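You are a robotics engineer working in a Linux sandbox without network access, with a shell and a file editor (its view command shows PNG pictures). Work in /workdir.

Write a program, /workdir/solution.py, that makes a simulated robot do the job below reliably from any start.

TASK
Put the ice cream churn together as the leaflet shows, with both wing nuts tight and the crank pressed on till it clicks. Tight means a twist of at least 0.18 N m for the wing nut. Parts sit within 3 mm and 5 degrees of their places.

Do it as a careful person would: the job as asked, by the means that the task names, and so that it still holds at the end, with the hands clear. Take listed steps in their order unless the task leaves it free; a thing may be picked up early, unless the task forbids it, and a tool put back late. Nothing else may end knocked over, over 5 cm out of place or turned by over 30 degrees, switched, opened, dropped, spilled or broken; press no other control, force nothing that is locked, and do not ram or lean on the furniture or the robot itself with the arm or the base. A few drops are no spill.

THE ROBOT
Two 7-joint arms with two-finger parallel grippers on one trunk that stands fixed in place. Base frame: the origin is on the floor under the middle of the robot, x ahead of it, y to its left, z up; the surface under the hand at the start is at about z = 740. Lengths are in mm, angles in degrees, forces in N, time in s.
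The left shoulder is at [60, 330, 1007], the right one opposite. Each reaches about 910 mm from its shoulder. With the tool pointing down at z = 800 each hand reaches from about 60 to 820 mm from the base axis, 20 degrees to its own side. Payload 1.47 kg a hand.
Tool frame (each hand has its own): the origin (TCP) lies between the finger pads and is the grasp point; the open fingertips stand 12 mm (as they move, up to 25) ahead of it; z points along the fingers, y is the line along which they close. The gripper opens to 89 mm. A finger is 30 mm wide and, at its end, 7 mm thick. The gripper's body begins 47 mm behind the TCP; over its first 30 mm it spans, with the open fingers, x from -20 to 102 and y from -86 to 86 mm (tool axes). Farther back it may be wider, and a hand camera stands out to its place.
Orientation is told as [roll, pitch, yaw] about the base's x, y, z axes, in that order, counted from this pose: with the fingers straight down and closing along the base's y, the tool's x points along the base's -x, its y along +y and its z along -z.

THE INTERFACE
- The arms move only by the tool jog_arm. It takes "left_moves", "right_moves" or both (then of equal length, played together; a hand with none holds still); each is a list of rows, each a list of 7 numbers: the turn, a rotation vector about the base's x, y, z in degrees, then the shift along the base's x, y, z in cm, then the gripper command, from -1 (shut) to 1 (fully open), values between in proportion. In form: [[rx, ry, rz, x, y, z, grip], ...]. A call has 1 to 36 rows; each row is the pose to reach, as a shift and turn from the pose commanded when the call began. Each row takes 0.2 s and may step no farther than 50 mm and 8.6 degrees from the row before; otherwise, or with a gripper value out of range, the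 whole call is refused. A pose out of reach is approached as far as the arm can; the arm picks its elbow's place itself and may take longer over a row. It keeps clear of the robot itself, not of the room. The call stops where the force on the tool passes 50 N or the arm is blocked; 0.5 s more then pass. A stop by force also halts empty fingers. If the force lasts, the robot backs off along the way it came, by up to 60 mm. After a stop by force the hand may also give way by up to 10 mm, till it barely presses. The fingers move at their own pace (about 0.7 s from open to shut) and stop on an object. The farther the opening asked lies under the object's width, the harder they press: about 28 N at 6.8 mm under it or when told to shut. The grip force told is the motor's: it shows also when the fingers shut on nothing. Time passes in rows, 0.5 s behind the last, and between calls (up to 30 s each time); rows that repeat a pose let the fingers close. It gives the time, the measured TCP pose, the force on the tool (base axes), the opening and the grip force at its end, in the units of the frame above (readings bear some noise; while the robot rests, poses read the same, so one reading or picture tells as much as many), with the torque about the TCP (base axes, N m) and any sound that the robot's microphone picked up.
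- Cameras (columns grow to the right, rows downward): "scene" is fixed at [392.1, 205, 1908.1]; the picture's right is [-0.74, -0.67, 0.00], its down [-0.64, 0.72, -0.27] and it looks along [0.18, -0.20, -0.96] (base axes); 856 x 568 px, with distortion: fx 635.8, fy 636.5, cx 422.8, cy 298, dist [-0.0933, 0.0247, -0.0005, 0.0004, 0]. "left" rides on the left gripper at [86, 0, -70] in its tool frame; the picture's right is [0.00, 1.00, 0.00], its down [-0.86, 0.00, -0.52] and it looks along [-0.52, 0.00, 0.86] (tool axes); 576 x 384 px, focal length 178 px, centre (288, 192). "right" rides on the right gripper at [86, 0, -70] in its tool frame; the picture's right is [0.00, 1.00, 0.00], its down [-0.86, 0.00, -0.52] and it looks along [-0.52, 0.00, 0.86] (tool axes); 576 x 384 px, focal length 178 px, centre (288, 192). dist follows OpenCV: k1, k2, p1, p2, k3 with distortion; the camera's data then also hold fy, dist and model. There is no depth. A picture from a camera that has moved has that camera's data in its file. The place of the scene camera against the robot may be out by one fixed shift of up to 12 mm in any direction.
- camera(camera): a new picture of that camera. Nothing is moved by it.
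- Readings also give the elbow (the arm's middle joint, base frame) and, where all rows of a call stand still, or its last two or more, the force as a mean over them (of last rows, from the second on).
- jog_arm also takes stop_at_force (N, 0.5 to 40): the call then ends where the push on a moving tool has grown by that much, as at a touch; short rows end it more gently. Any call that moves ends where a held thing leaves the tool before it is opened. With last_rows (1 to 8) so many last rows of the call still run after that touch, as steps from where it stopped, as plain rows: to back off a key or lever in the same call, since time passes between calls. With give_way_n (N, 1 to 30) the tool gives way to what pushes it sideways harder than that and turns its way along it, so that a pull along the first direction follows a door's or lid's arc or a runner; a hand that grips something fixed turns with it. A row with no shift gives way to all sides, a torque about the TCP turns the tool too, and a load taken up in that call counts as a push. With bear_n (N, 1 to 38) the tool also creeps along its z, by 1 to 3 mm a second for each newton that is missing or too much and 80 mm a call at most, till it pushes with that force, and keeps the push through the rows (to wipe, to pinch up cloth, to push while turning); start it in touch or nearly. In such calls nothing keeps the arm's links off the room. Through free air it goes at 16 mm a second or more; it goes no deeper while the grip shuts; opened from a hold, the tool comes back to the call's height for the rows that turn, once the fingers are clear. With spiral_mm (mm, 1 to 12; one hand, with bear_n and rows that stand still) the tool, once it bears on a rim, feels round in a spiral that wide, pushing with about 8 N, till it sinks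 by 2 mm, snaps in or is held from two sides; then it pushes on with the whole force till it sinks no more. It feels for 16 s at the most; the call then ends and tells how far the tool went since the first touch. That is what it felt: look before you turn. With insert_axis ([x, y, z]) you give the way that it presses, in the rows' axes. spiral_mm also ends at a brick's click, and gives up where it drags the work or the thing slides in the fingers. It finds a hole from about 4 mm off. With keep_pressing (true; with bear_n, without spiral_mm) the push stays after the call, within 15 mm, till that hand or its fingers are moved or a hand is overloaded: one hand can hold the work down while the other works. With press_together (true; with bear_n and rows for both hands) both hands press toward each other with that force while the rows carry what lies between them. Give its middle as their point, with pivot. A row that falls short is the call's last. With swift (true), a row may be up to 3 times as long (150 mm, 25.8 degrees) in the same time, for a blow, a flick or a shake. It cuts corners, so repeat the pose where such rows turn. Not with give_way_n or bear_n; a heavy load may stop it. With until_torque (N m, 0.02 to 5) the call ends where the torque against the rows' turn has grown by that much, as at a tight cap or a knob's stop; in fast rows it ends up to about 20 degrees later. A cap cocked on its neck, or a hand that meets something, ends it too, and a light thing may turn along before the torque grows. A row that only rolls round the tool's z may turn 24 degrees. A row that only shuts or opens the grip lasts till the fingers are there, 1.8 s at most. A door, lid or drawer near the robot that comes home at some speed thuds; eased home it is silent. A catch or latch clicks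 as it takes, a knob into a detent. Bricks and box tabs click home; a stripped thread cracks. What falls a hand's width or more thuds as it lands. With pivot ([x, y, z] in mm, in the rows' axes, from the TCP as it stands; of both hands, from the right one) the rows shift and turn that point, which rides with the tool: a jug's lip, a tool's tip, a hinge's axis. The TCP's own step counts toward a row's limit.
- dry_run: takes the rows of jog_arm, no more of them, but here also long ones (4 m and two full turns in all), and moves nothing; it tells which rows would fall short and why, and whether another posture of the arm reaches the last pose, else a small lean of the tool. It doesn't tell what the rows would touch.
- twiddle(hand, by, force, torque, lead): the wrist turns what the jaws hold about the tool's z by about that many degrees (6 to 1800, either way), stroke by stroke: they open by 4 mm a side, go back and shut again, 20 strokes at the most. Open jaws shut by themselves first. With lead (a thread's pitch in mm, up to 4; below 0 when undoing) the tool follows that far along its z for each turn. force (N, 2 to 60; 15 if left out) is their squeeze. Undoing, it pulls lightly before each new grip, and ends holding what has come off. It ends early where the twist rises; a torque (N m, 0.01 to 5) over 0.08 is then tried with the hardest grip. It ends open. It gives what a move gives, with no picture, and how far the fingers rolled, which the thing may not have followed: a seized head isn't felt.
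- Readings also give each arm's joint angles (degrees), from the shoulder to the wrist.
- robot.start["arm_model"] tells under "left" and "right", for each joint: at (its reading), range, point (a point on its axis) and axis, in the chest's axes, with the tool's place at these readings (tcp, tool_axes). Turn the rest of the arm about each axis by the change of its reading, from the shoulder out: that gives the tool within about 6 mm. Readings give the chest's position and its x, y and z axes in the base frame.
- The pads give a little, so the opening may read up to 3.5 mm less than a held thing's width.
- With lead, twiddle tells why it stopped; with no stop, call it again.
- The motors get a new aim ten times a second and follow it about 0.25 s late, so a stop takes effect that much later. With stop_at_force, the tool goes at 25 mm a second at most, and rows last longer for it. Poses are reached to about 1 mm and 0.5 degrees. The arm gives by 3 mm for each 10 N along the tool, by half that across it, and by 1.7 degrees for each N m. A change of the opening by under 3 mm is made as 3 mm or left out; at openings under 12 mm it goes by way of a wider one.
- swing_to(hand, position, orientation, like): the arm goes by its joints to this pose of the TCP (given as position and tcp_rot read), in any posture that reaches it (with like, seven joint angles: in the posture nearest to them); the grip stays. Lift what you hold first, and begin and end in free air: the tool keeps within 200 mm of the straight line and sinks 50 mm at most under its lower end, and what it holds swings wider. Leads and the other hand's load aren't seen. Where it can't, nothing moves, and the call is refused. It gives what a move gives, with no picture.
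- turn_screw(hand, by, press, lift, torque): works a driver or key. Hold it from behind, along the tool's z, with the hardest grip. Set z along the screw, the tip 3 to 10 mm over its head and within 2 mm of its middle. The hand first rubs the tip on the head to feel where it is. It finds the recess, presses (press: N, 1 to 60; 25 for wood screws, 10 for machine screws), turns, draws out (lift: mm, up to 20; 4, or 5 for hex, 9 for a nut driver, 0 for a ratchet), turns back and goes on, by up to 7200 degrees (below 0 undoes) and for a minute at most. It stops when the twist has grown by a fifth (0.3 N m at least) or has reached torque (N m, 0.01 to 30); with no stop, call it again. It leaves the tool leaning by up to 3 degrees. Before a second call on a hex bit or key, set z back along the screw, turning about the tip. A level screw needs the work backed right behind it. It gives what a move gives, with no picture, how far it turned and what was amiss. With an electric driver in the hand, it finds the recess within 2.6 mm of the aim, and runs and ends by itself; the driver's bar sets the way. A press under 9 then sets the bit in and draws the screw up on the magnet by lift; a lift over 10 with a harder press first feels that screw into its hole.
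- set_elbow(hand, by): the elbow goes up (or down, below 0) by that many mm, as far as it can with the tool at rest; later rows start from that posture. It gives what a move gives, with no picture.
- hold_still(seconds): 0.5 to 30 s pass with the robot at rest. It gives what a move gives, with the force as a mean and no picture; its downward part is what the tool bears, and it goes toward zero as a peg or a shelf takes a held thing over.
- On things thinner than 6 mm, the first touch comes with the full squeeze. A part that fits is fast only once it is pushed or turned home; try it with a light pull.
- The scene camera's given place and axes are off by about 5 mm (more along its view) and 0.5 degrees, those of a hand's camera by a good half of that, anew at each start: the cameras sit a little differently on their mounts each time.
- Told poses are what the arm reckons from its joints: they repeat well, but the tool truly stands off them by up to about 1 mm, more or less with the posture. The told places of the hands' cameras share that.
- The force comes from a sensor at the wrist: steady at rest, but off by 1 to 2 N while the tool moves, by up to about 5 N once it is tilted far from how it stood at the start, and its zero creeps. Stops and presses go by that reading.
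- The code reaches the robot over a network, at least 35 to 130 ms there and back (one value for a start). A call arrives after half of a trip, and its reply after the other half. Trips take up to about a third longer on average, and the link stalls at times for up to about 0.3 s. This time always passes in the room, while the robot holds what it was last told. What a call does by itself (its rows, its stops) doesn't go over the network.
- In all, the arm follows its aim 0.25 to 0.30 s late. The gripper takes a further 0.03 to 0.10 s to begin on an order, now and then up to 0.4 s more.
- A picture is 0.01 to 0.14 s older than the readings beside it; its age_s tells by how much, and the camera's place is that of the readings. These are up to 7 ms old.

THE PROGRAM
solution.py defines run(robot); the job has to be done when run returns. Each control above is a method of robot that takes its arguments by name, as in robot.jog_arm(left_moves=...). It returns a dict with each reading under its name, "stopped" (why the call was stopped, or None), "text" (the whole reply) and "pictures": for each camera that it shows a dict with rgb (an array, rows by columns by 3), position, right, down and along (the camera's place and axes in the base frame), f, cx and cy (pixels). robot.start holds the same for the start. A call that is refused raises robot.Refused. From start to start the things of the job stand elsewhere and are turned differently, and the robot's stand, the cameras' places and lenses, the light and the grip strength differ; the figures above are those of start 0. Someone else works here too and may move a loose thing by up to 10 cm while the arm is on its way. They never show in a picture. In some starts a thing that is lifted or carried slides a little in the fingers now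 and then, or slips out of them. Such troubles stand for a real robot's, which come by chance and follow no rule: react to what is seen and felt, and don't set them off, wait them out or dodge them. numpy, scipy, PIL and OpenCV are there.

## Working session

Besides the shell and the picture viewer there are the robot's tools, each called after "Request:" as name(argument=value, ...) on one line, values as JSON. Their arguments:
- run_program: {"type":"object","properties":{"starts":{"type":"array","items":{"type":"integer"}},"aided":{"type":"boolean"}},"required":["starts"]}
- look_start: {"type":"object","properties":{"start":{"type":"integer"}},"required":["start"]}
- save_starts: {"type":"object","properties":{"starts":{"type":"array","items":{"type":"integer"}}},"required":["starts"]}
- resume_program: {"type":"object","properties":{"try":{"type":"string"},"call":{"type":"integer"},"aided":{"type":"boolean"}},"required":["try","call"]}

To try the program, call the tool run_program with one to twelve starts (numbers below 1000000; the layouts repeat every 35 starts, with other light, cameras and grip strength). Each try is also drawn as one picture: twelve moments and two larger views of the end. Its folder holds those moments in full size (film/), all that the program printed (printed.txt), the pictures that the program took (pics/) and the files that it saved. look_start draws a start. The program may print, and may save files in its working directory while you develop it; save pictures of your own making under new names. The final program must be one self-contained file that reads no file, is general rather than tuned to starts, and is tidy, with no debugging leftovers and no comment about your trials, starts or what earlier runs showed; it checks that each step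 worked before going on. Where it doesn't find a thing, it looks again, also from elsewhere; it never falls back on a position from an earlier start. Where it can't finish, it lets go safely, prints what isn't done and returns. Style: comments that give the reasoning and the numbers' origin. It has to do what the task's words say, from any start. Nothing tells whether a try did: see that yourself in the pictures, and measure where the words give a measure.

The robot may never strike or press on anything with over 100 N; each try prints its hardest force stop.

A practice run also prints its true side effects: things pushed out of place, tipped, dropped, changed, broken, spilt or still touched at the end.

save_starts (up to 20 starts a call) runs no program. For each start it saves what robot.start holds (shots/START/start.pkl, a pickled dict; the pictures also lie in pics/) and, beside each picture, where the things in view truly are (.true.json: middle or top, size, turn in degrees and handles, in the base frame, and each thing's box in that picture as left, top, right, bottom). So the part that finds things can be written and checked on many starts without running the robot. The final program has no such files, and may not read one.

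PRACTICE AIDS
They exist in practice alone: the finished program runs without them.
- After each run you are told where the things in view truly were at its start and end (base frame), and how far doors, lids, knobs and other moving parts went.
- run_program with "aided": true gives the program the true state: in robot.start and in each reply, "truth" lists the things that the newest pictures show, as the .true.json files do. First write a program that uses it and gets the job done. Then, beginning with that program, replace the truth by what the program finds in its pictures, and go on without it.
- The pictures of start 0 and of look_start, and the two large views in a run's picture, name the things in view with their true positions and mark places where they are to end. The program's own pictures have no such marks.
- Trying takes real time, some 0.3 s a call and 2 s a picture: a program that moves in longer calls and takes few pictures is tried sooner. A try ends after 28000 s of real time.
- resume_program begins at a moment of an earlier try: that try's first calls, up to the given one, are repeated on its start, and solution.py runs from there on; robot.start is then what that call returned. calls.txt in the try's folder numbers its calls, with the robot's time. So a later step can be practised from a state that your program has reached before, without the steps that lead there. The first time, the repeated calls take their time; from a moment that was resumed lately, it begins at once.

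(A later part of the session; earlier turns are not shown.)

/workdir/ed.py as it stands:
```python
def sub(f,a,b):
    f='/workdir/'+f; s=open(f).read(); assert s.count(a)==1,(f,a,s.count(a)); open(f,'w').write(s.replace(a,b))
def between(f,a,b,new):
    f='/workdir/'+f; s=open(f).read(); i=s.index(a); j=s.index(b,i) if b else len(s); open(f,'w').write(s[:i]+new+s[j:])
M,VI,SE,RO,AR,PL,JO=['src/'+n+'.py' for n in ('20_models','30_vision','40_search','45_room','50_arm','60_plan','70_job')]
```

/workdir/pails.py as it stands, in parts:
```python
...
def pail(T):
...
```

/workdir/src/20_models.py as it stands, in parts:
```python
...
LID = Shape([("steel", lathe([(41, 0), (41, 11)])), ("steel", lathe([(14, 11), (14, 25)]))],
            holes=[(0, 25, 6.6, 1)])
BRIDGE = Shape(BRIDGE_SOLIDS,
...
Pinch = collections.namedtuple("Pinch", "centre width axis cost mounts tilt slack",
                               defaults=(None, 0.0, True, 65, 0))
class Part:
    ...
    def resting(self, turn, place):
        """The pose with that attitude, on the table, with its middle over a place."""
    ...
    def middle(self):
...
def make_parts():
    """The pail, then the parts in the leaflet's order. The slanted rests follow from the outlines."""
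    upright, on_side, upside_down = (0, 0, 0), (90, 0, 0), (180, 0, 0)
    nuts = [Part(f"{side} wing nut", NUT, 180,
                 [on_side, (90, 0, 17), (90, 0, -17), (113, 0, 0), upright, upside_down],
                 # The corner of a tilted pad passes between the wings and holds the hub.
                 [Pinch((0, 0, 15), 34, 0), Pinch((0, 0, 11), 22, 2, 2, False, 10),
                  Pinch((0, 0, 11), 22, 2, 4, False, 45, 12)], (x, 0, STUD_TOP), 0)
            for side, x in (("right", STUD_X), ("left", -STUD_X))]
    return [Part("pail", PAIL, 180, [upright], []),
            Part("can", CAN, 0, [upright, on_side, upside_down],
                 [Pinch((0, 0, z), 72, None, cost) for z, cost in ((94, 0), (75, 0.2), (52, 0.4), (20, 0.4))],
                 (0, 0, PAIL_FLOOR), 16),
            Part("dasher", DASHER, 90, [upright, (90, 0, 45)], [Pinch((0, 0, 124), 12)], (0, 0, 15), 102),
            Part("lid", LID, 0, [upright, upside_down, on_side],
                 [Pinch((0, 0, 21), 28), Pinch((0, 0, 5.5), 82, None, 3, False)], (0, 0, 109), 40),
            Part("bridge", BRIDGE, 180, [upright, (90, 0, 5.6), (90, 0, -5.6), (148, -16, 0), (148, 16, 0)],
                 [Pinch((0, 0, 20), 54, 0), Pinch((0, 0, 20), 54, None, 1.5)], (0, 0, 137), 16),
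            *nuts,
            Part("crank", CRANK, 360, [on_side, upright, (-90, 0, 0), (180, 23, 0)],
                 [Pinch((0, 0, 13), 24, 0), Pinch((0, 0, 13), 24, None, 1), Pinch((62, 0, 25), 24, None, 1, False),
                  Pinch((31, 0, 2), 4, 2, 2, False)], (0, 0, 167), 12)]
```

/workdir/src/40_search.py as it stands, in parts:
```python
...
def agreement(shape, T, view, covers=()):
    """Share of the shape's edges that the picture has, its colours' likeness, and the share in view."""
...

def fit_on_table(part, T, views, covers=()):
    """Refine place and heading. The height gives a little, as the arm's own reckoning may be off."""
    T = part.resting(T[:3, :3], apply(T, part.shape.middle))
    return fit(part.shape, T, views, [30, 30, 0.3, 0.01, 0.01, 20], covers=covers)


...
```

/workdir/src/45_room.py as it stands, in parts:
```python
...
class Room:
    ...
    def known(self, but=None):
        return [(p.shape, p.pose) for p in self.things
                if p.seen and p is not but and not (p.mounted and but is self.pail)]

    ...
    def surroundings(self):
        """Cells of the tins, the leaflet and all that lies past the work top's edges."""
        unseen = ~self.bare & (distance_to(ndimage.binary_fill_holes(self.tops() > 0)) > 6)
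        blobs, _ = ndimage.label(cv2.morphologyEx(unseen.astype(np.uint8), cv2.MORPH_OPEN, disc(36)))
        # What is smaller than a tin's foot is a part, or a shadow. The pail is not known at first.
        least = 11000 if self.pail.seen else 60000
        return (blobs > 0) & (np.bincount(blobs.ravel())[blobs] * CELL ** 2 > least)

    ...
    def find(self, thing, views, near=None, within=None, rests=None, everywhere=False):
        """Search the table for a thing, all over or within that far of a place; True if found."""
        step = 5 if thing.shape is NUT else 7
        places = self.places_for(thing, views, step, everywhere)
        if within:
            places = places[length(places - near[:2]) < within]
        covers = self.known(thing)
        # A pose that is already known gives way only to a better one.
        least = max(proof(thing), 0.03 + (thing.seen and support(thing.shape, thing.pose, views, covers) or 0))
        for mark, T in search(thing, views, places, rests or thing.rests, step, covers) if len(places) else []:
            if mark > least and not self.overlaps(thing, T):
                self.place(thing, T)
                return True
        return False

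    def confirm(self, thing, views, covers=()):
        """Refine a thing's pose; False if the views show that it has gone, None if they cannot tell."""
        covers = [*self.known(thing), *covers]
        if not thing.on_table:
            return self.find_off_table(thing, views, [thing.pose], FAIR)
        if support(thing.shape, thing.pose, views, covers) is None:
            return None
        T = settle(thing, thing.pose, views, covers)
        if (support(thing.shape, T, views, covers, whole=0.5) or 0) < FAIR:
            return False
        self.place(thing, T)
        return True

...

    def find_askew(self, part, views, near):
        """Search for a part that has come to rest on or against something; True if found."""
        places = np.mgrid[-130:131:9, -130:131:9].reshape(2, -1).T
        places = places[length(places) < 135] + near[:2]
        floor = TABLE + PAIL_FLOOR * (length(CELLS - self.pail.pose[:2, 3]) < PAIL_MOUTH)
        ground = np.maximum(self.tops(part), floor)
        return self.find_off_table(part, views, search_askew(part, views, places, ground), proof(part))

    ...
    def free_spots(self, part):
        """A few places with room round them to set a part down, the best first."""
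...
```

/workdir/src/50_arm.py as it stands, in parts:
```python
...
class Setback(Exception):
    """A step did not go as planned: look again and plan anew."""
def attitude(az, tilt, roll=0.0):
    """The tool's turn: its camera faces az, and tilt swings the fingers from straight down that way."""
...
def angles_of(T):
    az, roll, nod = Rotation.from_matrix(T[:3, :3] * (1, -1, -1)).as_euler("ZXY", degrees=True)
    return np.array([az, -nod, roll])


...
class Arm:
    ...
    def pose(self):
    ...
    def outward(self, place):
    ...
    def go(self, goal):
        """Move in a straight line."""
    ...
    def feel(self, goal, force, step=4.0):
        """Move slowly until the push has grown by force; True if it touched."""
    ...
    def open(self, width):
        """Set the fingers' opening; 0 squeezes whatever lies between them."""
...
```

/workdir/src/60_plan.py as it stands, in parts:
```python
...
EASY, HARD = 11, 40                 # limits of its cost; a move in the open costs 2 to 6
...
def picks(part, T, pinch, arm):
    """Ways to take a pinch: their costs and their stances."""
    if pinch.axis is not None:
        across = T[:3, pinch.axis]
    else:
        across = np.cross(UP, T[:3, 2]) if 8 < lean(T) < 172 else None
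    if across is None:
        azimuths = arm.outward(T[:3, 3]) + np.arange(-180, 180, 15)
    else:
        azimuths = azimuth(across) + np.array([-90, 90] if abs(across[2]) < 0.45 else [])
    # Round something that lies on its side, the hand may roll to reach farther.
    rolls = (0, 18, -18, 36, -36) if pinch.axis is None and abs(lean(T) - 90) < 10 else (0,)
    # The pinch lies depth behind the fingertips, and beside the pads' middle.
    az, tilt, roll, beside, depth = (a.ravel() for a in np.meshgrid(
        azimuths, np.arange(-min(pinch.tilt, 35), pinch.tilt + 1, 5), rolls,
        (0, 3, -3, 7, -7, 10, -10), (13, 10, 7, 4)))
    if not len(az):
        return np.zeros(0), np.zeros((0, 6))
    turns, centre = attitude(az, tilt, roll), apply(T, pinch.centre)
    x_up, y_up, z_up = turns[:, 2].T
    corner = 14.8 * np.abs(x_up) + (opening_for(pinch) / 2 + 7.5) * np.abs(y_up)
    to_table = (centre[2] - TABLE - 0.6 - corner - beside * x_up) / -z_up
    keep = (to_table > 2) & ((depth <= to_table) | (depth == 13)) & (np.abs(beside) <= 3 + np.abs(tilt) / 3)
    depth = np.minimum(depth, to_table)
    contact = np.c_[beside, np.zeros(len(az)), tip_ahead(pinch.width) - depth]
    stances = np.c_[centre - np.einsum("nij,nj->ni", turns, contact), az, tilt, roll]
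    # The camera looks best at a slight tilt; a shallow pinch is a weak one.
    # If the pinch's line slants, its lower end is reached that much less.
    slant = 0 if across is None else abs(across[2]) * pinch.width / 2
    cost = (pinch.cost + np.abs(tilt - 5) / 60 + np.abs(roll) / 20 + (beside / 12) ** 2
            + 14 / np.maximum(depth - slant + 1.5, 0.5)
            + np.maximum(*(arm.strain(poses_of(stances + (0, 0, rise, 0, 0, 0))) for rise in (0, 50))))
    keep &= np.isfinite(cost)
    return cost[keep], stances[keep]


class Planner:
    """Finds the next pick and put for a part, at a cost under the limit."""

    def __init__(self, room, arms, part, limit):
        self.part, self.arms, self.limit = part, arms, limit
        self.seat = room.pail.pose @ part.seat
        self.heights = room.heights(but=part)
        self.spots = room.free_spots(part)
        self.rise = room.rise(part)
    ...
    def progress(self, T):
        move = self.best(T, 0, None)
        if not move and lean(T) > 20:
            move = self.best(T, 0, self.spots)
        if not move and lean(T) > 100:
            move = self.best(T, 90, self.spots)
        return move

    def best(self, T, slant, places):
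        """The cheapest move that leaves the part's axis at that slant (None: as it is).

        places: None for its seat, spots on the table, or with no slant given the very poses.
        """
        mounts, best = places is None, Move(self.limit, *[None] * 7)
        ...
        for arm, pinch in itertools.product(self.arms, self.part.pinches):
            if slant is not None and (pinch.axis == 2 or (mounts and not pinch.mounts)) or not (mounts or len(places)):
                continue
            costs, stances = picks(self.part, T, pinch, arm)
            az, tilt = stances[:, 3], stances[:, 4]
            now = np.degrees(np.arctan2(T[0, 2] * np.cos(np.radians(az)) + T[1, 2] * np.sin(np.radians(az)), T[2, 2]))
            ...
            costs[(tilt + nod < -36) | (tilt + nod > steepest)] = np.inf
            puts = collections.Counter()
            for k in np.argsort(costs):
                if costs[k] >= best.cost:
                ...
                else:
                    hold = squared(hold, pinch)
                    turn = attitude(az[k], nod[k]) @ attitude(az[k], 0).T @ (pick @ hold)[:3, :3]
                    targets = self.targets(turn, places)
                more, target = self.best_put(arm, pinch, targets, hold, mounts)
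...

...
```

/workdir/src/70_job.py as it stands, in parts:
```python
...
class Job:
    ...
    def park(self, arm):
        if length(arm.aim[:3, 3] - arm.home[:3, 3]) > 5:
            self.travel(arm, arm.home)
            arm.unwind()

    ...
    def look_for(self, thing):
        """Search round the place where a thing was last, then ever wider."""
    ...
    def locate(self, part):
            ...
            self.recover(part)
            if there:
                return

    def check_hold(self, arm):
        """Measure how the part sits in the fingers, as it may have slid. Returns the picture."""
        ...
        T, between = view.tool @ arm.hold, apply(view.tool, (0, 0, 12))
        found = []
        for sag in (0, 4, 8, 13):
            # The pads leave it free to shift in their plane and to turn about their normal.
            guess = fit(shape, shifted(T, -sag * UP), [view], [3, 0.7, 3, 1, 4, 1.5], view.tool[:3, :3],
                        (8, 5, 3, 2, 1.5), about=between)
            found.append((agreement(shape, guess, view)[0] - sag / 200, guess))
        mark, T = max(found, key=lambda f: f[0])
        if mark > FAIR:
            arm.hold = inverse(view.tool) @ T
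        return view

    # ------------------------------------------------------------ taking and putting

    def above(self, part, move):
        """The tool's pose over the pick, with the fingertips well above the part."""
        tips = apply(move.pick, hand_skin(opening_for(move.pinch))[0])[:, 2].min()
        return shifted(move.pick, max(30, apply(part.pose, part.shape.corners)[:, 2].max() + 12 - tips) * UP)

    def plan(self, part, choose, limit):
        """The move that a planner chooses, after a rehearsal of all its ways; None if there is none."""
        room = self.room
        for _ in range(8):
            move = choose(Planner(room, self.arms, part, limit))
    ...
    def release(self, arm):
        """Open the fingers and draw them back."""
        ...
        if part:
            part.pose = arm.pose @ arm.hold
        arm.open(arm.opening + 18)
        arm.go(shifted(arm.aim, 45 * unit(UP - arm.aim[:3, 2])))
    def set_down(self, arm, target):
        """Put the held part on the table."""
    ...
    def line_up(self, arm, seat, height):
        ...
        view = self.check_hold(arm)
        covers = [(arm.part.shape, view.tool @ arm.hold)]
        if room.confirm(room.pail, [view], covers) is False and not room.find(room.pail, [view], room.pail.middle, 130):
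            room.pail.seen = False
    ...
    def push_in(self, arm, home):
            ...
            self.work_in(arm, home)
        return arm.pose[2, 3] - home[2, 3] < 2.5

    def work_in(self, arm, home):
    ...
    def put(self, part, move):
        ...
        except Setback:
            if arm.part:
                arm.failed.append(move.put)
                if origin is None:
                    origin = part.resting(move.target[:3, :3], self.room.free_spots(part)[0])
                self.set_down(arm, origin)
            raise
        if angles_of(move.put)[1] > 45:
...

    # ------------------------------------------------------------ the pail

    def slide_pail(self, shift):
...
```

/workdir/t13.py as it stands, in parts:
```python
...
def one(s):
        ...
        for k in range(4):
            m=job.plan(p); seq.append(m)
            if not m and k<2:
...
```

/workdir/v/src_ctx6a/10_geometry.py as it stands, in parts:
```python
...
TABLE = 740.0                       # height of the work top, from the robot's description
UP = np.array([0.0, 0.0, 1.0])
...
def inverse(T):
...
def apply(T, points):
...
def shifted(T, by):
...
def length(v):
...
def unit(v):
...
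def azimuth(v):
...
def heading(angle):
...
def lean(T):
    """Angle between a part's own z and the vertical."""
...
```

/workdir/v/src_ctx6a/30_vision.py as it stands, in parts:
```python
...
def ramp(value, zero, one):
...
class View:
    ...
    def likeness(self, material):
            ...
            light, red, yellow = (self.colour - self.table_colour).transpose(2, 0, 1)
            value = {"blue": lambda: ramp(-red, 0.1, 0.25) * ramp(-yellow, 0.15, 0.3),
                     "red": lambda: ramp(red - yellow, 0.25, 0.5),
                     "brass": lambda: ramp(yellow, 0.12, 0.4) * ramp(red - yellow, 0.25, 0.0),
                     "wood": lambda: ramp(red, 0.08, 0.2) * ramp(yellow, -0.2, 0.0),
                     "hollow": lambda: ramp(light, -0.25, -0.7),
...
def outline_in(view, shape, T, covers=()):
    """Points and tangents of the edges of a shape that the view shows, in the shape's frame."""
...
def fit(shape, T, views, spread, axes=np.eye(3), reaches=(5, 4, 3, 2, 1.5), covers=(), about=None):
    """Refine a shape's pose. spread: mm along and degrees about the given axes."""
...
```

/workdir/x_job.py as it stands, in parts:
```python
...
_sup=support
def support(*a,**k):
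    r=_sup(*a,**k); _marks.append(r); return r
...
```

View /workdir/v/m.png

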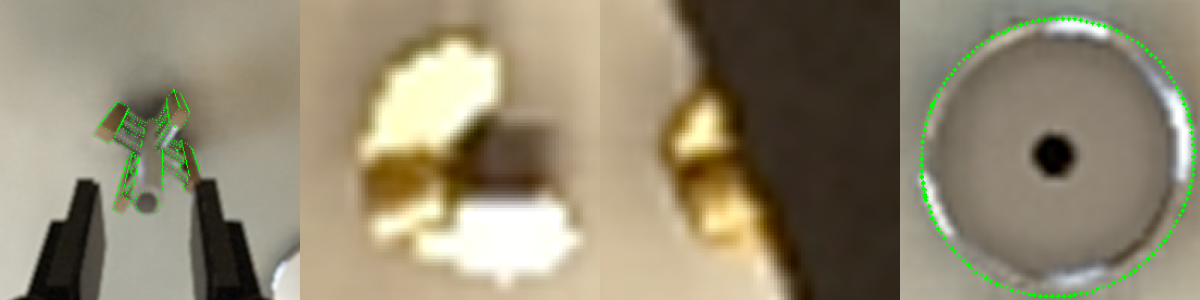

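```bash
cd /workdir; cp -r src v/src_ctx6b; python3 - <<'E'
from ed import *
# ---- vision
sub(VI,'''                     "brass": lambda: ramp(yellow, 0.12, 0.4) * ramp(red - yellow, 0.25, 0.0),
''','''                     "brass": lambda: np.maximum(ramp(yellow, 0.12, 0.4) * ramp(red - yellow, 0.25, 0.0), glare),
''')
sub(VI,'''            value = {"blue"''','''            glare = 0.6 * ramp(self.rgb[..., 1], 240, 250) * ramp(light, 0.15, 0.3)
            value = {"blue"''')
sub(M,"holes=[(0, 25, 6.6, 1)])","holes=[(0, 25, 6.6, 1), (0, 0, 36.7, -1)])")
between(SE,"def support(","def fit_on_table",'''def support(shape, T, views, covers=(), expected=False):
    """How well the pictures bear out a pose (0 to 1), from the best two that show it; None if none does.

    Where the thing is expected, its edges are enough. Elsewhere, its colours and most of it must show.
    """
    marks = [edges * (1 if expected else ramp(colour, 0.05, 0.4) * ramp(shown, 0.2, 0.8)) for edges, colour, shown
             in (agreement(shape, T, view, covers) for view in views) if shown > 0.5]
    return np.mean(sorted(marks)[-2:]) if marks else None


''')
# ---- room
sub(RO,'''        return [(p.shape, p.pose) for p in self.things
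                if p.seen and p is not but and not (p.mounted and but is self.pail)]''','''        """Shapes and poses of the things. The pail, once found, counts even while its place is in doubt."""
        return [(p.shape, p.pose) for p in self.things if (p.seen or (p is self.pail and p.pose is not None))
                and p is not but and not (p.mounted and but is self.pail)]''')
sub(RO,"least = 11000 if self.pail.seen else 60000","least = 60000 if self.pail.pose is None else 11000")
sub(RO,'''    def confirm(self, thing, views, covers=()):''','''    def confirm(self, thing, views):''')
sub(RO,"covers = [*self.known(thing), *covers]","covers = self.known(thing)")
sub(RO,"covers, whole=0.5) or 0)","covers, expected=True) or 0)")
between(RO,"        found = []\n        for T in guesses:","    def find_askew",'''        found = []
        for T in guesses:
            T = fit(part.shape, T, views, [3, 3, 3, 3, 3, 10], covers=covers, about=apply(T, part.shape.middle))
            edges = np.array([agreement(part.shape, T, view, covers)[0] for view in views])
            # Of two poses that fit, the better is the one that explains more: a lid's knob, say.
            amount = np.array([len(outline_in(view, part.shape, T, covers)[0]) for view in views])
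            if np.sort(edges)[-2:].mean() > least and self.upholds(part, T):
                found.append(((edges ** 2 * amount ** 0.6).sum(), T))
        if found:
            self.place(part, max(found, key=lambda f: f[0])[1])
        return bool(found)

    def upholds(self, part, T):
        """Whether a part could stay in a pose: it touches something on all sides of its middle."""
        skin = apply(T, part.shape.skin[::3])
        touches = skin[:, 2] < TABLE + 6
        for shape, place in self.known(part):
            touches |= shape.depth(apply(inverse(place), skin)) > -8
        ways = np.array([heading(angle) for angle in range(0, 360, 30)])
        return (((skin[touches] - apply(T, part.shape.middle)) @ ways.T).max(0, initial=-99) > -0.4 * part.shape.radius).all()

''')
# ---- job
sub(JO,'''        covers = [(arm.part.shape, view.tool @ arm.hold)]
        if room.confirm(room.pail, [view], covers) is False and''','''        if room.confirm(room.pail, [view]) is False and''')
sub(JO,'''            arm.hold = inverse(view.tool) @ T
''','''            arm.hold = inverse(view.tool) @ T
        arm.part.pose = view.tool @ arm.hold
''')
sub(JO,'''            if there:
                return
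''','''            if there:
                return
        raise Setback("a closer look does not bear out the find")
''')
sub(JO,"        return arm.pose[2, 3] - home[2, 3] < 2.5\n","        return arm.pose[2, 3] - home[2, 3] < 4.5                # a miss would leave it 8 mm up, or more\n")
sub(JO,'''            part.pose = arm.pose @ arm.hold
        arm.open(arm''','''            part.pose, part.seen = arm.pose @ arm.hold, True
        arm.open(arm''')
sub(JO,'''                if origin is None:
                    origin = part.resting(move.target[:3, :3], self.room.free_spots(part)[0])
                self.set_down(arm, origin)
''','''                self.put_back(arm, origin, move.target[:3, :3])
''')
sub(JO,'''    # ------------------------------------------------------------ the pail
''','''    def put_back(self, arm, origin, turn):
        """Set down a part that could not be put as planned: where it came from, or on any free spot."""
        part = arm.part
        if not self.room.pail.seen:
            arm.go(shifted(arm.aim, 60 * UP))
            self.look_for(self.room.pail)
        targets = [part.resting(turn if origin is None else origin[:3, :3], spot) for spot in self.room.free_spots(part)]
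        for target in targets if origin is None else [origin, *targets]:
            if arm.part:
                with contextlib.suppress(Setback):
                    self.set_down(arm, target)

    # ------------------------------------------------------------ the pail
''')
sub(JO,'''                if length(arm.aim[:3, 3] - arm.home[:3, 3]) > 5:
                    self.release(arm)
''','''                if arm.part:
                    arm.feel(shifted(arm.aim, (TABLE - arm.aim[2, 3]) * UP), 4)     # nothing is let go in the air
                if length(arm.aim[:3, 3] - arm.home[:3, 3]) > 5:
                    self.release(arm)
''')
# ---- planner: any axis of turning, hand rolled to match a slanted pinch
between(PL,"    if pinch.axis is not None:\n        across","    x_up, y_up",'''    if pinch.axis is not None:
        across = T[:3, pinch.axis]
        slope = round(np.degrees(np.arcsin(min(abs(across[2]), 0.65))))
        azimuths, rolls = azimuth(across) + np.array([-90, 90]), (0, slope, -slope) if slope > 10 else (0,)
    elif 8 < lean(T) < 172:
        # Round something that lies on its side, the hand may roll to reach farther.
        azimuths, rolls = azimuth(T[:3, 2]) + np.array([0, 180]), (0, 18, -18, 36, -36) if abs(T[2, 2]) < 0.2 else (0,)
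    else:
        azimuths, rolls = arm.outward(T[:3, 3]) + np.arange(-180, 180, 15), (0,)
    # The pinch lies depth behind the fingertips, and beside the pads' middle.
    tilts = np.arange(-min(pinch.tilt, 35), pinch.tilt + 1, 5)
    az, tilt, roll, beside, depth = (a.ravel() for a in np.meshgrid(
        azimuths, tilts, rolls, (0, 3, -3, 7, -7, 10, -10), (13, 10, 7, 4)))
    turns, centre = attitude(az, tilt, roll), apply(T, pinch.centre)
''')
sub(PL,'''    slant = 0 if across is None else abs(across[2]) * pinch.width / 2
''','''    slant = 0 if pinch.axis is None else length(np.cross(turns[..., 1], T[:3, pinch.axis]))
''')
sub(PL,"np.maximum(depth - slant + 1.5, 0.5)","np.maximum(depth - slant * pinch.width / 2 + 1.5, 0.5)")
sub(PL,"keep &= np.isfinite(cost)\n","keep &= np.isfinite(cost) & (slant < 0.45)\n")
between(PL,"            az, tilt = stances[:, 3]","            puts = coll",'''            if slant is not None and len(costs):
                turns = raising(T, slant, stances[:, 3]) @ attitude(*stances[:, 3:].T)
                _, tilt, roll = angles_of(turns).T
                costs[(tilt < -36) | (tilt > steepest) | (np.abs(roll) > 42)] = np.inf
''')
sub(PL,'''                    turn = attitude(az[k], nod[k]) @ attitude(az[k], 0).T @ (pick @ hold)[:3, :3]
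                    targets = self.targets(turn, places)''','''                    held = pick @ hold
                    targets = self.targets(raising(held, slant, stances[k, 3]) @ held[:3, :3], places)''')
sub(PL,'''class Planner:''','''def raising(T, slant, az):
    """The least turn that brings a part's axis to a slant. One that is upside down nods towards az."""
    forward = np.stack([np.cos(np.radians(az)), np.sin(np.radians(az)), 0 * az], -1)
    way = forward if lean(T) > 172 else T[:3, 2] + 0 * forward
    return Rotation.from_rotvec(unit(np.cross(way, UP)) * (lean(T) - slant), degrees=True).as_matrix()


class Planner:''')
sub(PL,'''            move = self.best(T, 90, self.spots)''','''            move = self.best(T, 80, self.spots)             # just past its side, so that it does not fall back''')
sub(PL,"if slant is not None and (pinch.axis == 2 or (mounts and not pinch.mounts)) or not (mounts or len(places)):","if (pinch.axis == 2 and slant is not None) or not (pinch.mounts if mounts else len(places)):")
sub(AR,'''    az, roll, nod = Rotation.from_matrix(T[:3, :3] * (1, -1, -1)).as_euler("ZXY", degrees=True)
    return np.array([az, -nod, roll])''','''    """Azimuth, tilt and roll of a tool pose, or of several."""
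    angles = Rotation.from_matrix(T[..., :3, :3] * (1, -1, -1)).as_euler("ZXY", degrees=True)
    return angles[..., [0, 2, 1]] * (1, -1, 1)''')
sub(M,'''[Pinch((0, 0, 20), 54, 0), Pinch((0, 0, 20), 54, None, 1.5)], (0, 0, 137), 16),''','''[Pinch((0, 0, 20), 54, 0), Pinch((0, 0, 20), 54, None, 1.5), Pinch((0, 0, 8), 54, 1, 2, False),
                  *(Pinch((x, 0, 4), 8, 2, 4, False) for x in (-45, 45))], (0, 0, 137), 16),''')
s=open('t13.py').read().replace("job.plan(p)","job.plan(p,Planner.next_move,EASY)"); open('t13.py','w').write(s)
E
grep "find_off_table bridge True\|find bridge True" runs/025_start16/dev.txt | tail -1; grep "find bridge True" runs/025_start11/dev.txt | tail -1
OMP_NUM_THREADS=1 timeout 560 python3 t16.py 17 28 0 14 45 27 23 43 46 5 2>&1 | cut -c1-270
```

```text
> find_off_table bridge True n1 (687.8 72.4 887.2) yaw114 lean109.3 0.88 0.80 err -0.5 -0.7 -0.7 t109 y-66 
> find bridge True max0.63 last0.31 w(250,) (729.5 -160.2 781.2) yaw-67 lean144.6 err -2.7 -0.9 4.1 t149 y110 [6s]
28 L23 can r2 [823. -65.] rel[168.  35.] top29 11s ok r lean80@503,42 c5.8 az-131 t-35>az49 t65 px-3 d13.0 w72 ; r lean0@537,81 c1.7 az49 t-10>az49 t70 px3 d13.0 w72 ; r M c1.3 az41 t5>az46 t5 px-0 d13.0 w72
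0 L29 can r1 [711.  83.] rel[106. 183.] top-121 4s ok l lean0@432,12 c4.3 az-121 t-30>az-41 t60 px-0 d7.0 w72 ; r M c1.3 az43 t5>az39 t5 px-0 d13.0 w72
14 L5 can r1 [370. 127.] rel[-235.  127.] top107 1s ok l M c6.1 az-73 t65>az-132 t-25 px-0 d10.0 w72
45 L32 bridge r2 [479. -84.] rel[-126. -134.] top-70 2s ok l lean0@525,390 c3.3 az-70 t-25>az10 t65 px-10 d13.0 w54 ; l M c1.7 az4 t-0>az0 t-0 px-0 d10.0 w54
27 L0 crank r0 [ 742. -272.] rel[  87. -272.] top-166 4s ok r lean0@553,-168 c4.2 az14 t60>az14 t-30 px-7 d9.3 w24 ; r M c4.1 az14 t10>az0 t10 px-0 d7.0 w24
23 L1 lid r2 [ 515. -119.] rel[-140.  -19.] top59 6s ok r lean0@528,171 c6.1 az59 t-25>az43 t65 px-10 d4.0 w28 ; r M c2.7 az47 t5>az42 t5 px0 d7.0 w28
43 L17 dasher r1 [683. 271.] rel[ 28. 271.] top-9 10s ok l lean90@357,333 c1.0 az-9 t5>az0 t5 px-0 d13.0 w12 ; l lean0@450,6 c1.7 az-0 t-20>az-40 t70 px-0 d13.0 w12 ; r M c1.4 az41 t15>az36 t15 px-0 d10.0 w12
46 L17 right  r3 [ 368. -211.] rel[-287. -211.] top-59 2s ok l lean80@523,120 c3.9 az-59 t-5>az1 t28 px-3 d2.6 w34 ; r M c3.3 az1 t10>az15 t90 px0 d6.4 w34
5 L23 left w r4 [623.  38.] rel[-32. 138.] top0 1s ok slide[-40.   0.] ; l M c6.3 az48 t-25>az60 t-25 px-7 d4.0 w34
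```

```bash
cd /workdir; ls; wc -l src/*; cat build.sh; cat t16.py
```

```text
__pycache__
ad.sh
ba.py
build.sh
dev.py
devtail.py
ed.py
ev.sh
exp_four.py
geo.py
layouts.txt
lib.py
lm.py
mont.py
pails.py
pics
runs
shots
solution.py
src
start0
t1.py
t10.py
t11.py
t12.py
t13.py
t14.py
t15.py
t16.py
t17.py
t2.py
t3.py
t4.py
t5.py
t6.py
t7.py
t8.py
t9.py
t_over.py
v
x_drop.py
x_dry.py
x_job.py
x_survey.py
  189 src/10_geometry.py
  154 src/20_models.py
  245 src/30_vision.py
  163 src/40_search.py
  238 src/45_room.py
  172 src/50_arm.py
   96 src/55_route.py
  186 src/60_plan.py
  534 src/70_job.py
 1977 total
#!/bin/bash
# build.sh [tail files...] : solution.py = src + tails
cd /workdir; cat src/[0-9]*.py "$@" > solution.py; python3 -c "import ast;ast.parse(open('solution.py').read())" && wc -l solution.py
# Monte-Carlo: planner on fallen / displaced parts
from t10 import *
Arm.reaches=lambda s,p:len(p)
def one(seed):
    cv2.setNumThreads(1); rg=np.random.default_rng(seed)
    while True:
        s=int(rg.integers(35)); room,arms=synth(s)
        if room is not None and all(p.pose is not None for p in room.parts): break
    k=KS[seed%len(KS)]; p=room.parts[k]
    for q in room.parts[:k]: room.join(q,room.pail.pose@q.seat)
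    room.bare|=distance_to(ndimage.binary_fill_holes(room.tops()>0))<=6
    sur=distance_to(room.surroundings()); c0=p.middle[:2]; pc=room.pail.pose[:2,3]
    while True:
        c=c0+rg.normal(0,55,2) if rg.random()<.5 else pc+rg.uniform(80,200)*heading(rg.uniform(0,360))[:2]
        ri=int(rg.integers(len(p.rests))) if rg.random()<.5 else {0:1,1:1,2:0,3:0,4:3,5:3,6:0}[k]
        T=p.resting(spin(z=rg.uniform(0,360))@p.rests[ri],c); sk=apply(T,p.shape.skin[::5])
        if sur[cell_of(sk)].min()>0 and all(S.depth(apply(inverse(P),sk)).max()<0 for S,P in room.known(p)): break
    room.place(p,T); t0=time.time()
    job=Job(R); job.room=room; job.arms=arms; job.park=lambda a:None; ev=[]
    for a in arms: a.aim=a.home; a.wound=0
    def slide(sh): ev.append('slide%s'%sh[:2].round()); room.place(room.pail,shifted(room.pail.pose,sh)); job.drawn+=sh
    def carry(q,choose,lim):
        m=job.plan(q,choose,lim)
        if not m: return False
        ev.append(('' if q is p else q.name+':')+desc(m)); q.pose=m.target
        if m.mounts: room.join(q,m.target)
        return True
    job.slide_pail=slide; job.carry=carry; job.locate=lambda p:None
    try:
        for _ in range(6):
            if not p.mounted: job.advance(p)
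    except Setback as e: ev.append('FAIL')
    return f"{seed} L{s} {p.name[:6]} r{ri} {c.round()} rel{(c-pc).round()} top{azimuth(T[:3,2]):.0f} {time.time()-t0:.0f}s {'ok' if p.mounted else 'BAD'} "+' ; '.join(ev)
KS=[0,1,2,3,4,5,6]
if __name__=='__main__':
    seeds=range(int(sys.argv[2]),int(sys.argv[3])) if sys.argv[1]=='r' else map(int,sys.argv[1:])
    for r in Pool(2).imap_unordered(one,seeds): print(r,flush=True)
```

```bash
cd /workdir; cat src/60_plan.py
```

```text
# ---------------------------------------------------------------- planning a pick and a put

# A part is turned up by tilting the hand between pick and put. pick and put are poses of the tool,
# hold is the part's pose in the tool frame, and target its pose after the move.
Move = collections.namedtuple("Move", "cost arm pinch pick hold put target mounts")
EASY, HARD = 11, 40                 # limits of its cost; a move in the open costs 2 to 6


def opening_for(pinch):
    return min(pinch.width + 16, 89)


def crowding(heights, opening, poses):
    """For tool poses: 0 with the widest margin round the hand, more with less, infinite with none."""
    fingers, rest = hand_skin(opening)
    kept = (heights_under(heights, poses, np.vstack([fingers, rest])) < 0).all(1).sum(1)
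    # The fingertips may come right down to the table, the rest of the hand only near it.
    for skin, least in ((fingers, 0.3), (rest, 5)):
        kept[(poses[:, 2, :3] @ skin.T).min(1) + poses[:, 2, 3] < TABLE + least] = 0
    return np.array([np.inf, 2.0, 1.0, 0.3, 0.0])[kept]


def comes_round(part, T, pinch, tool):
    """Whether the open hand can come straight down to the tool pose, and close, without touching the part."""
    fingers, rest = hand_skin(opening_for(pinch))
    closing = fingers + (0, 0, tip_ahead(pinch.width) - tip_ahead(opening_for(pinch)))
    points = apply(tool, np.vstack([fingers, closing, rest]))
    points = apply(inverse(T), np.vstack([points + lift * UP for lift in (0, 15, 40)]))
    points = points[length(points - part.shape.middle) < part.shape.radius + 2]
    return len(points) == 0 or part.shape.depth(points).max() < -1.2


def squared(hold, pinch):
    """A part's pose in the tool frame, once the fingers have centred it and set it square."""
    centre, axis = apply(hold, pinch.centre), hold[:3, 2]
    turn = np.cross(axis, unit(axis * ((0, 1, 0) if pinch.axis == 2 else (1, 0, 1))))
    return nudge((0, -centre[1], 0), unit(turn) * np.degrees(np.arcsin(min(length(turn), 1))), centre) @ hold


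def picks(part, T, pinch, arm):
    """Ways to take a pinch: their costs and their stances."""
    if pinch.axis is not None:
        across = T[:3, pinch.axis]
        slope = round(np.degrees(np.arcsin(min(abs(across[2]), 0.65))))
        azimuths, rolls = azimuth(across) + np.array([-90, 90]), (0, slope, -slope) if slope > 10 else (0,)
    elif 8 < lean(T) < 172:
        # Round something that lies on its side, the hand may roll to reach farther.
        azimuths, rolls = azimuth(T[:3, 2]) + np.array([0, 180]), (0, 18, -18, 36, -36) if abs(T[2, 2]) < 0.2 else (0,)
    else:
        azimuths, rolls = arm.outward(T[:3, 3]) + np.arange(-180, 180, 15), (0,)
    # The pinch lies depth behind the fingertips, and beside the pads' middle.
    tilts = np.arange(-min(pinch.tilt, 35), pinch.tilt + 1, 5)
    az, tilt, roll, beside, depth = (a.ravel() for a in np.meshgrid(
        azimuths, tilts, rolls, (0, 3, -3, 7, -7, 10, -10), (13, 10, 7, 4)))
    turns, centre = attitude(az, tilt, roll), apply(T, pinch.centre)
    x_up, y_up, z_up = turns[:, 2].T
    corner = 14.8 * np.abs(x_up) + (opening_for(pinch) / 2 + 7.5) * np.abs(y_up)
    to_table = (centre[2] - TABLE - 0.6 - corner - beside * x_up) / -z_up
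    keep = (to_table > 2) & ((depth <= to_table) | (depth == 13)) & (np.abs(beside) <= 3 + np.abs(tilt) / 3)
    depth = np.minimum(depth, to_table)
    contact = np.c_[beside, np.zeros(len(az)), tip_ahead(pinch.width) - depth]
    stances = np.c_[centre - np.einsum("nij,nj->ni", turns, contact), az, tilt, roll]
    # The camera looks best at a slight tilt; a shallow pinch is a weak one.
    # If the pinch's line slants, its lower end is reached that much less.
    slant = 0 if pinch.axis is None else length(np.cross(turns[..., 1], T[:3, pinch.axis]))
    cost = (pinch.cost + np.abs(tilt - 5) / 60 + np.abs(roll) / 20 + (beside / 12) ** 2
            + 14 / np.maximum(depth - slant * pinch.width / 2 + 1.5, 0.5)
            + np.maximum(*(arm.strain(poses_of(stances + (0, 0, rise, 0, 0, 0))) for rise in (0, 50))))
    keep &= np.isfinite(cost) & (slant < 0.45)
    return cost[keep], stances[keep]


def raising(T, slant, az):
    """The least turn that brings a part's axis to a slant. One that is upside down nods towards az."""
    forward = np.stack([np.cos(np.radians(az)), np.sin(np.radians(az)), 0 * az], -1)
    way = forward if lean(T) > 172 else T[:3, 2] + 0 * forward
    return Rotation.from_rotvec(unit(np.cross(way, UP)) * (lean(T) - slant), degrees=True).as_matrix()


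class Planner:
    """Finds the next pick and put for a part, at a cost under the limit."""

    def __init__(self, room, arms, part, limit):
        self.part, self.arms, self.limit = part, arms, limit
        self.seat = room.pail.pose @ part.seat
        self.heights = room.heights(but=part)
        self.spots = room.free_spots(part)
        self.rise = room.rise(part)

    def next_move(self):
        """Mount the part or turn it up; where that is hard, first lay it where it is easier."""
        T = self.part.pose
        best = self.progress(T)
        cost = best.cost if best else np.inf
        if cost < 8 or not self.aside():
            return best
        # It is easiest to take with its top pointing away from the robot.
        carries = [self.best(T, None, target[None]) for target in self.lying(T, self.spots, (0, 45, -45, 90, -90))]
        chains = ((carry, self.progress(carry.target)) for carry in sorted(filter(None, carries), key=lambda m: m.cost))
        for carry, then in itertools.islice((chain for chain in chains if chain[1]), 6):
            if carry.cost + then.cost + 1 < cost:
                best, cost = carry, carry.cost + then.cost + 1
        return best

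    def aside(self):
        """Lay the part on a free spot, resting as it does now."""
        return self.best(self.part.pose, None, self.lying(self.part.pose, self.spots, range(0, 360, 45)))

    def lying(self, T, spots, yaws):
        """Poses of the part on those spots, resting as it does now, and with its top at those headings."""
        now = azimuth(T[:3, 2 if 12 < lean(T) < 168 else 0])
        return np.array([self.part.resting(spin(z=yaw - now) @ T[:3, :3], spot) for spot in spots for yaw in yaws])

    def progress(self, T):
        move = self.best(T, 0, None)
        if not move and lean(T) > 20:
            move = self.best(T, 0, self.spots)
        if not move and lean(T) > 100:
            move = self.best(T, 80, self.spots)             # just past its side, so that it does not fall back
        return move

    def best(self, T, slant, places):
        """The cheapest move that leaves the part's axis at that slant (None: as it is).

        places: None for its seat, spots on the table, or with no slant given the very poses.
        """
        mounts, best = places is None, Move(self.limit, *[None] * 7)
        # Only a nut, which sits high and at the churn's side, is put on with the hand near level.
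        steepest = 72 if not mounts else 91 if self.part.shape is NUT else 36
        for arm, pinch in itertools.product(self.arms, self.part.pinches):
            if (pinch.axis == 2 and slant is not None) or not (pinch.mounts if mounts else len(places)):
                continue
            costs, stances = picks(self.part, T, pinch, arm)
            if slant is not None and len(costs):
                turns = raising(T, slant, stances[:, 3]) @ attitude(*stances[:, 3:].T)
                _, tilt, roll = angles_of(turns).T
                costs[(tilt < -36) | (tilt > steepest) | (np.abs(roll) > 42)] = np.inf
            puts = collections.Counter()
            for k in np.argsort(costs):
                if costs[k] >= best.cost:
                    break
                # Picks that differ by a few mm fare alike: a handful of each attitude will do.
                angles, pick = tuple(stances[k, 3:]), poses_of(stances[k:k + 1])[0]
                cost = np.inf if puts[angles] > 5 else costs[k] + crowding(self.heights, opening_for(pinch), pick[None])[0]
                if cost >= best.cost or not comes_round(self.part, T, pinch, pick):
                    continue
                puts[angles] += 1
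                hold = inverse(pick) @ T
                if slant is None:
                    targets = places
                else:
                    hold = squared(hold, pinch)
                    held = pick @ hold
                    targets = self.targets(raising(held, slant, stances[k, 3]) @ held[:3, :3], places)
                more, target = self.best_put(arm, pinch, targets, hold, mounts)
                if cost + more < best.cost:
                    best = Move(cost + more, arm, pinch, pick, hold, target @ inverse(hold), target, mounts)
        return best if best.arm else None

    def targets(self, turn, spots):
        """Poses of the part in that attitude, at all the headings that will do."""
        if spots is not None:
            here = self.part.resting(turn, np.zeros(2))
            here = [pose(spin(z=yaw)) @ here for yaw in range(0, 360, 20)]
            return np.array([shifted(T, (*spot, 0)) for spot in spots for T in here])
        period = self.part.period if self.part.period and self.part.shape is not NUT else 15
        return np.array([self.seat @ pose(spin(z=yaw)) for yaw in range(0, 360, period)])

    def best_put(self, arm, pinch, targets, hold, mounts):
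        tools = targets @ inverse(hold)
        raised = tools.copy()
        raised[:, 2, 3] += self.rise if mounts else 50
        cost = np.maximum(arm.strain(tools), arm.strain(raised))
        if not mounts:
            # Better spots come first. A part left near its final heading needs less winding afterwards.
            cost += np.linspace(0, 0.8, len(cost))
            cost += np.abs(wrap(azimuth(targets[:, :3, 0]) - azimuth(self.seat[:3, 0]), self.part.period or 1)) / 80
        k = np.argsort(cost)[:30]
        k = k[np.isfinite(cost[k])]
        if not len(k):
            return np.inf, None
        cost = cost[k] + np.maximum(*(crowding(self.heights, opening, tools[k])
                                      for opening in (pinch.width, opening_for(pinch))))
        return cost.min(), targets[k[cost.argmin()]]
```

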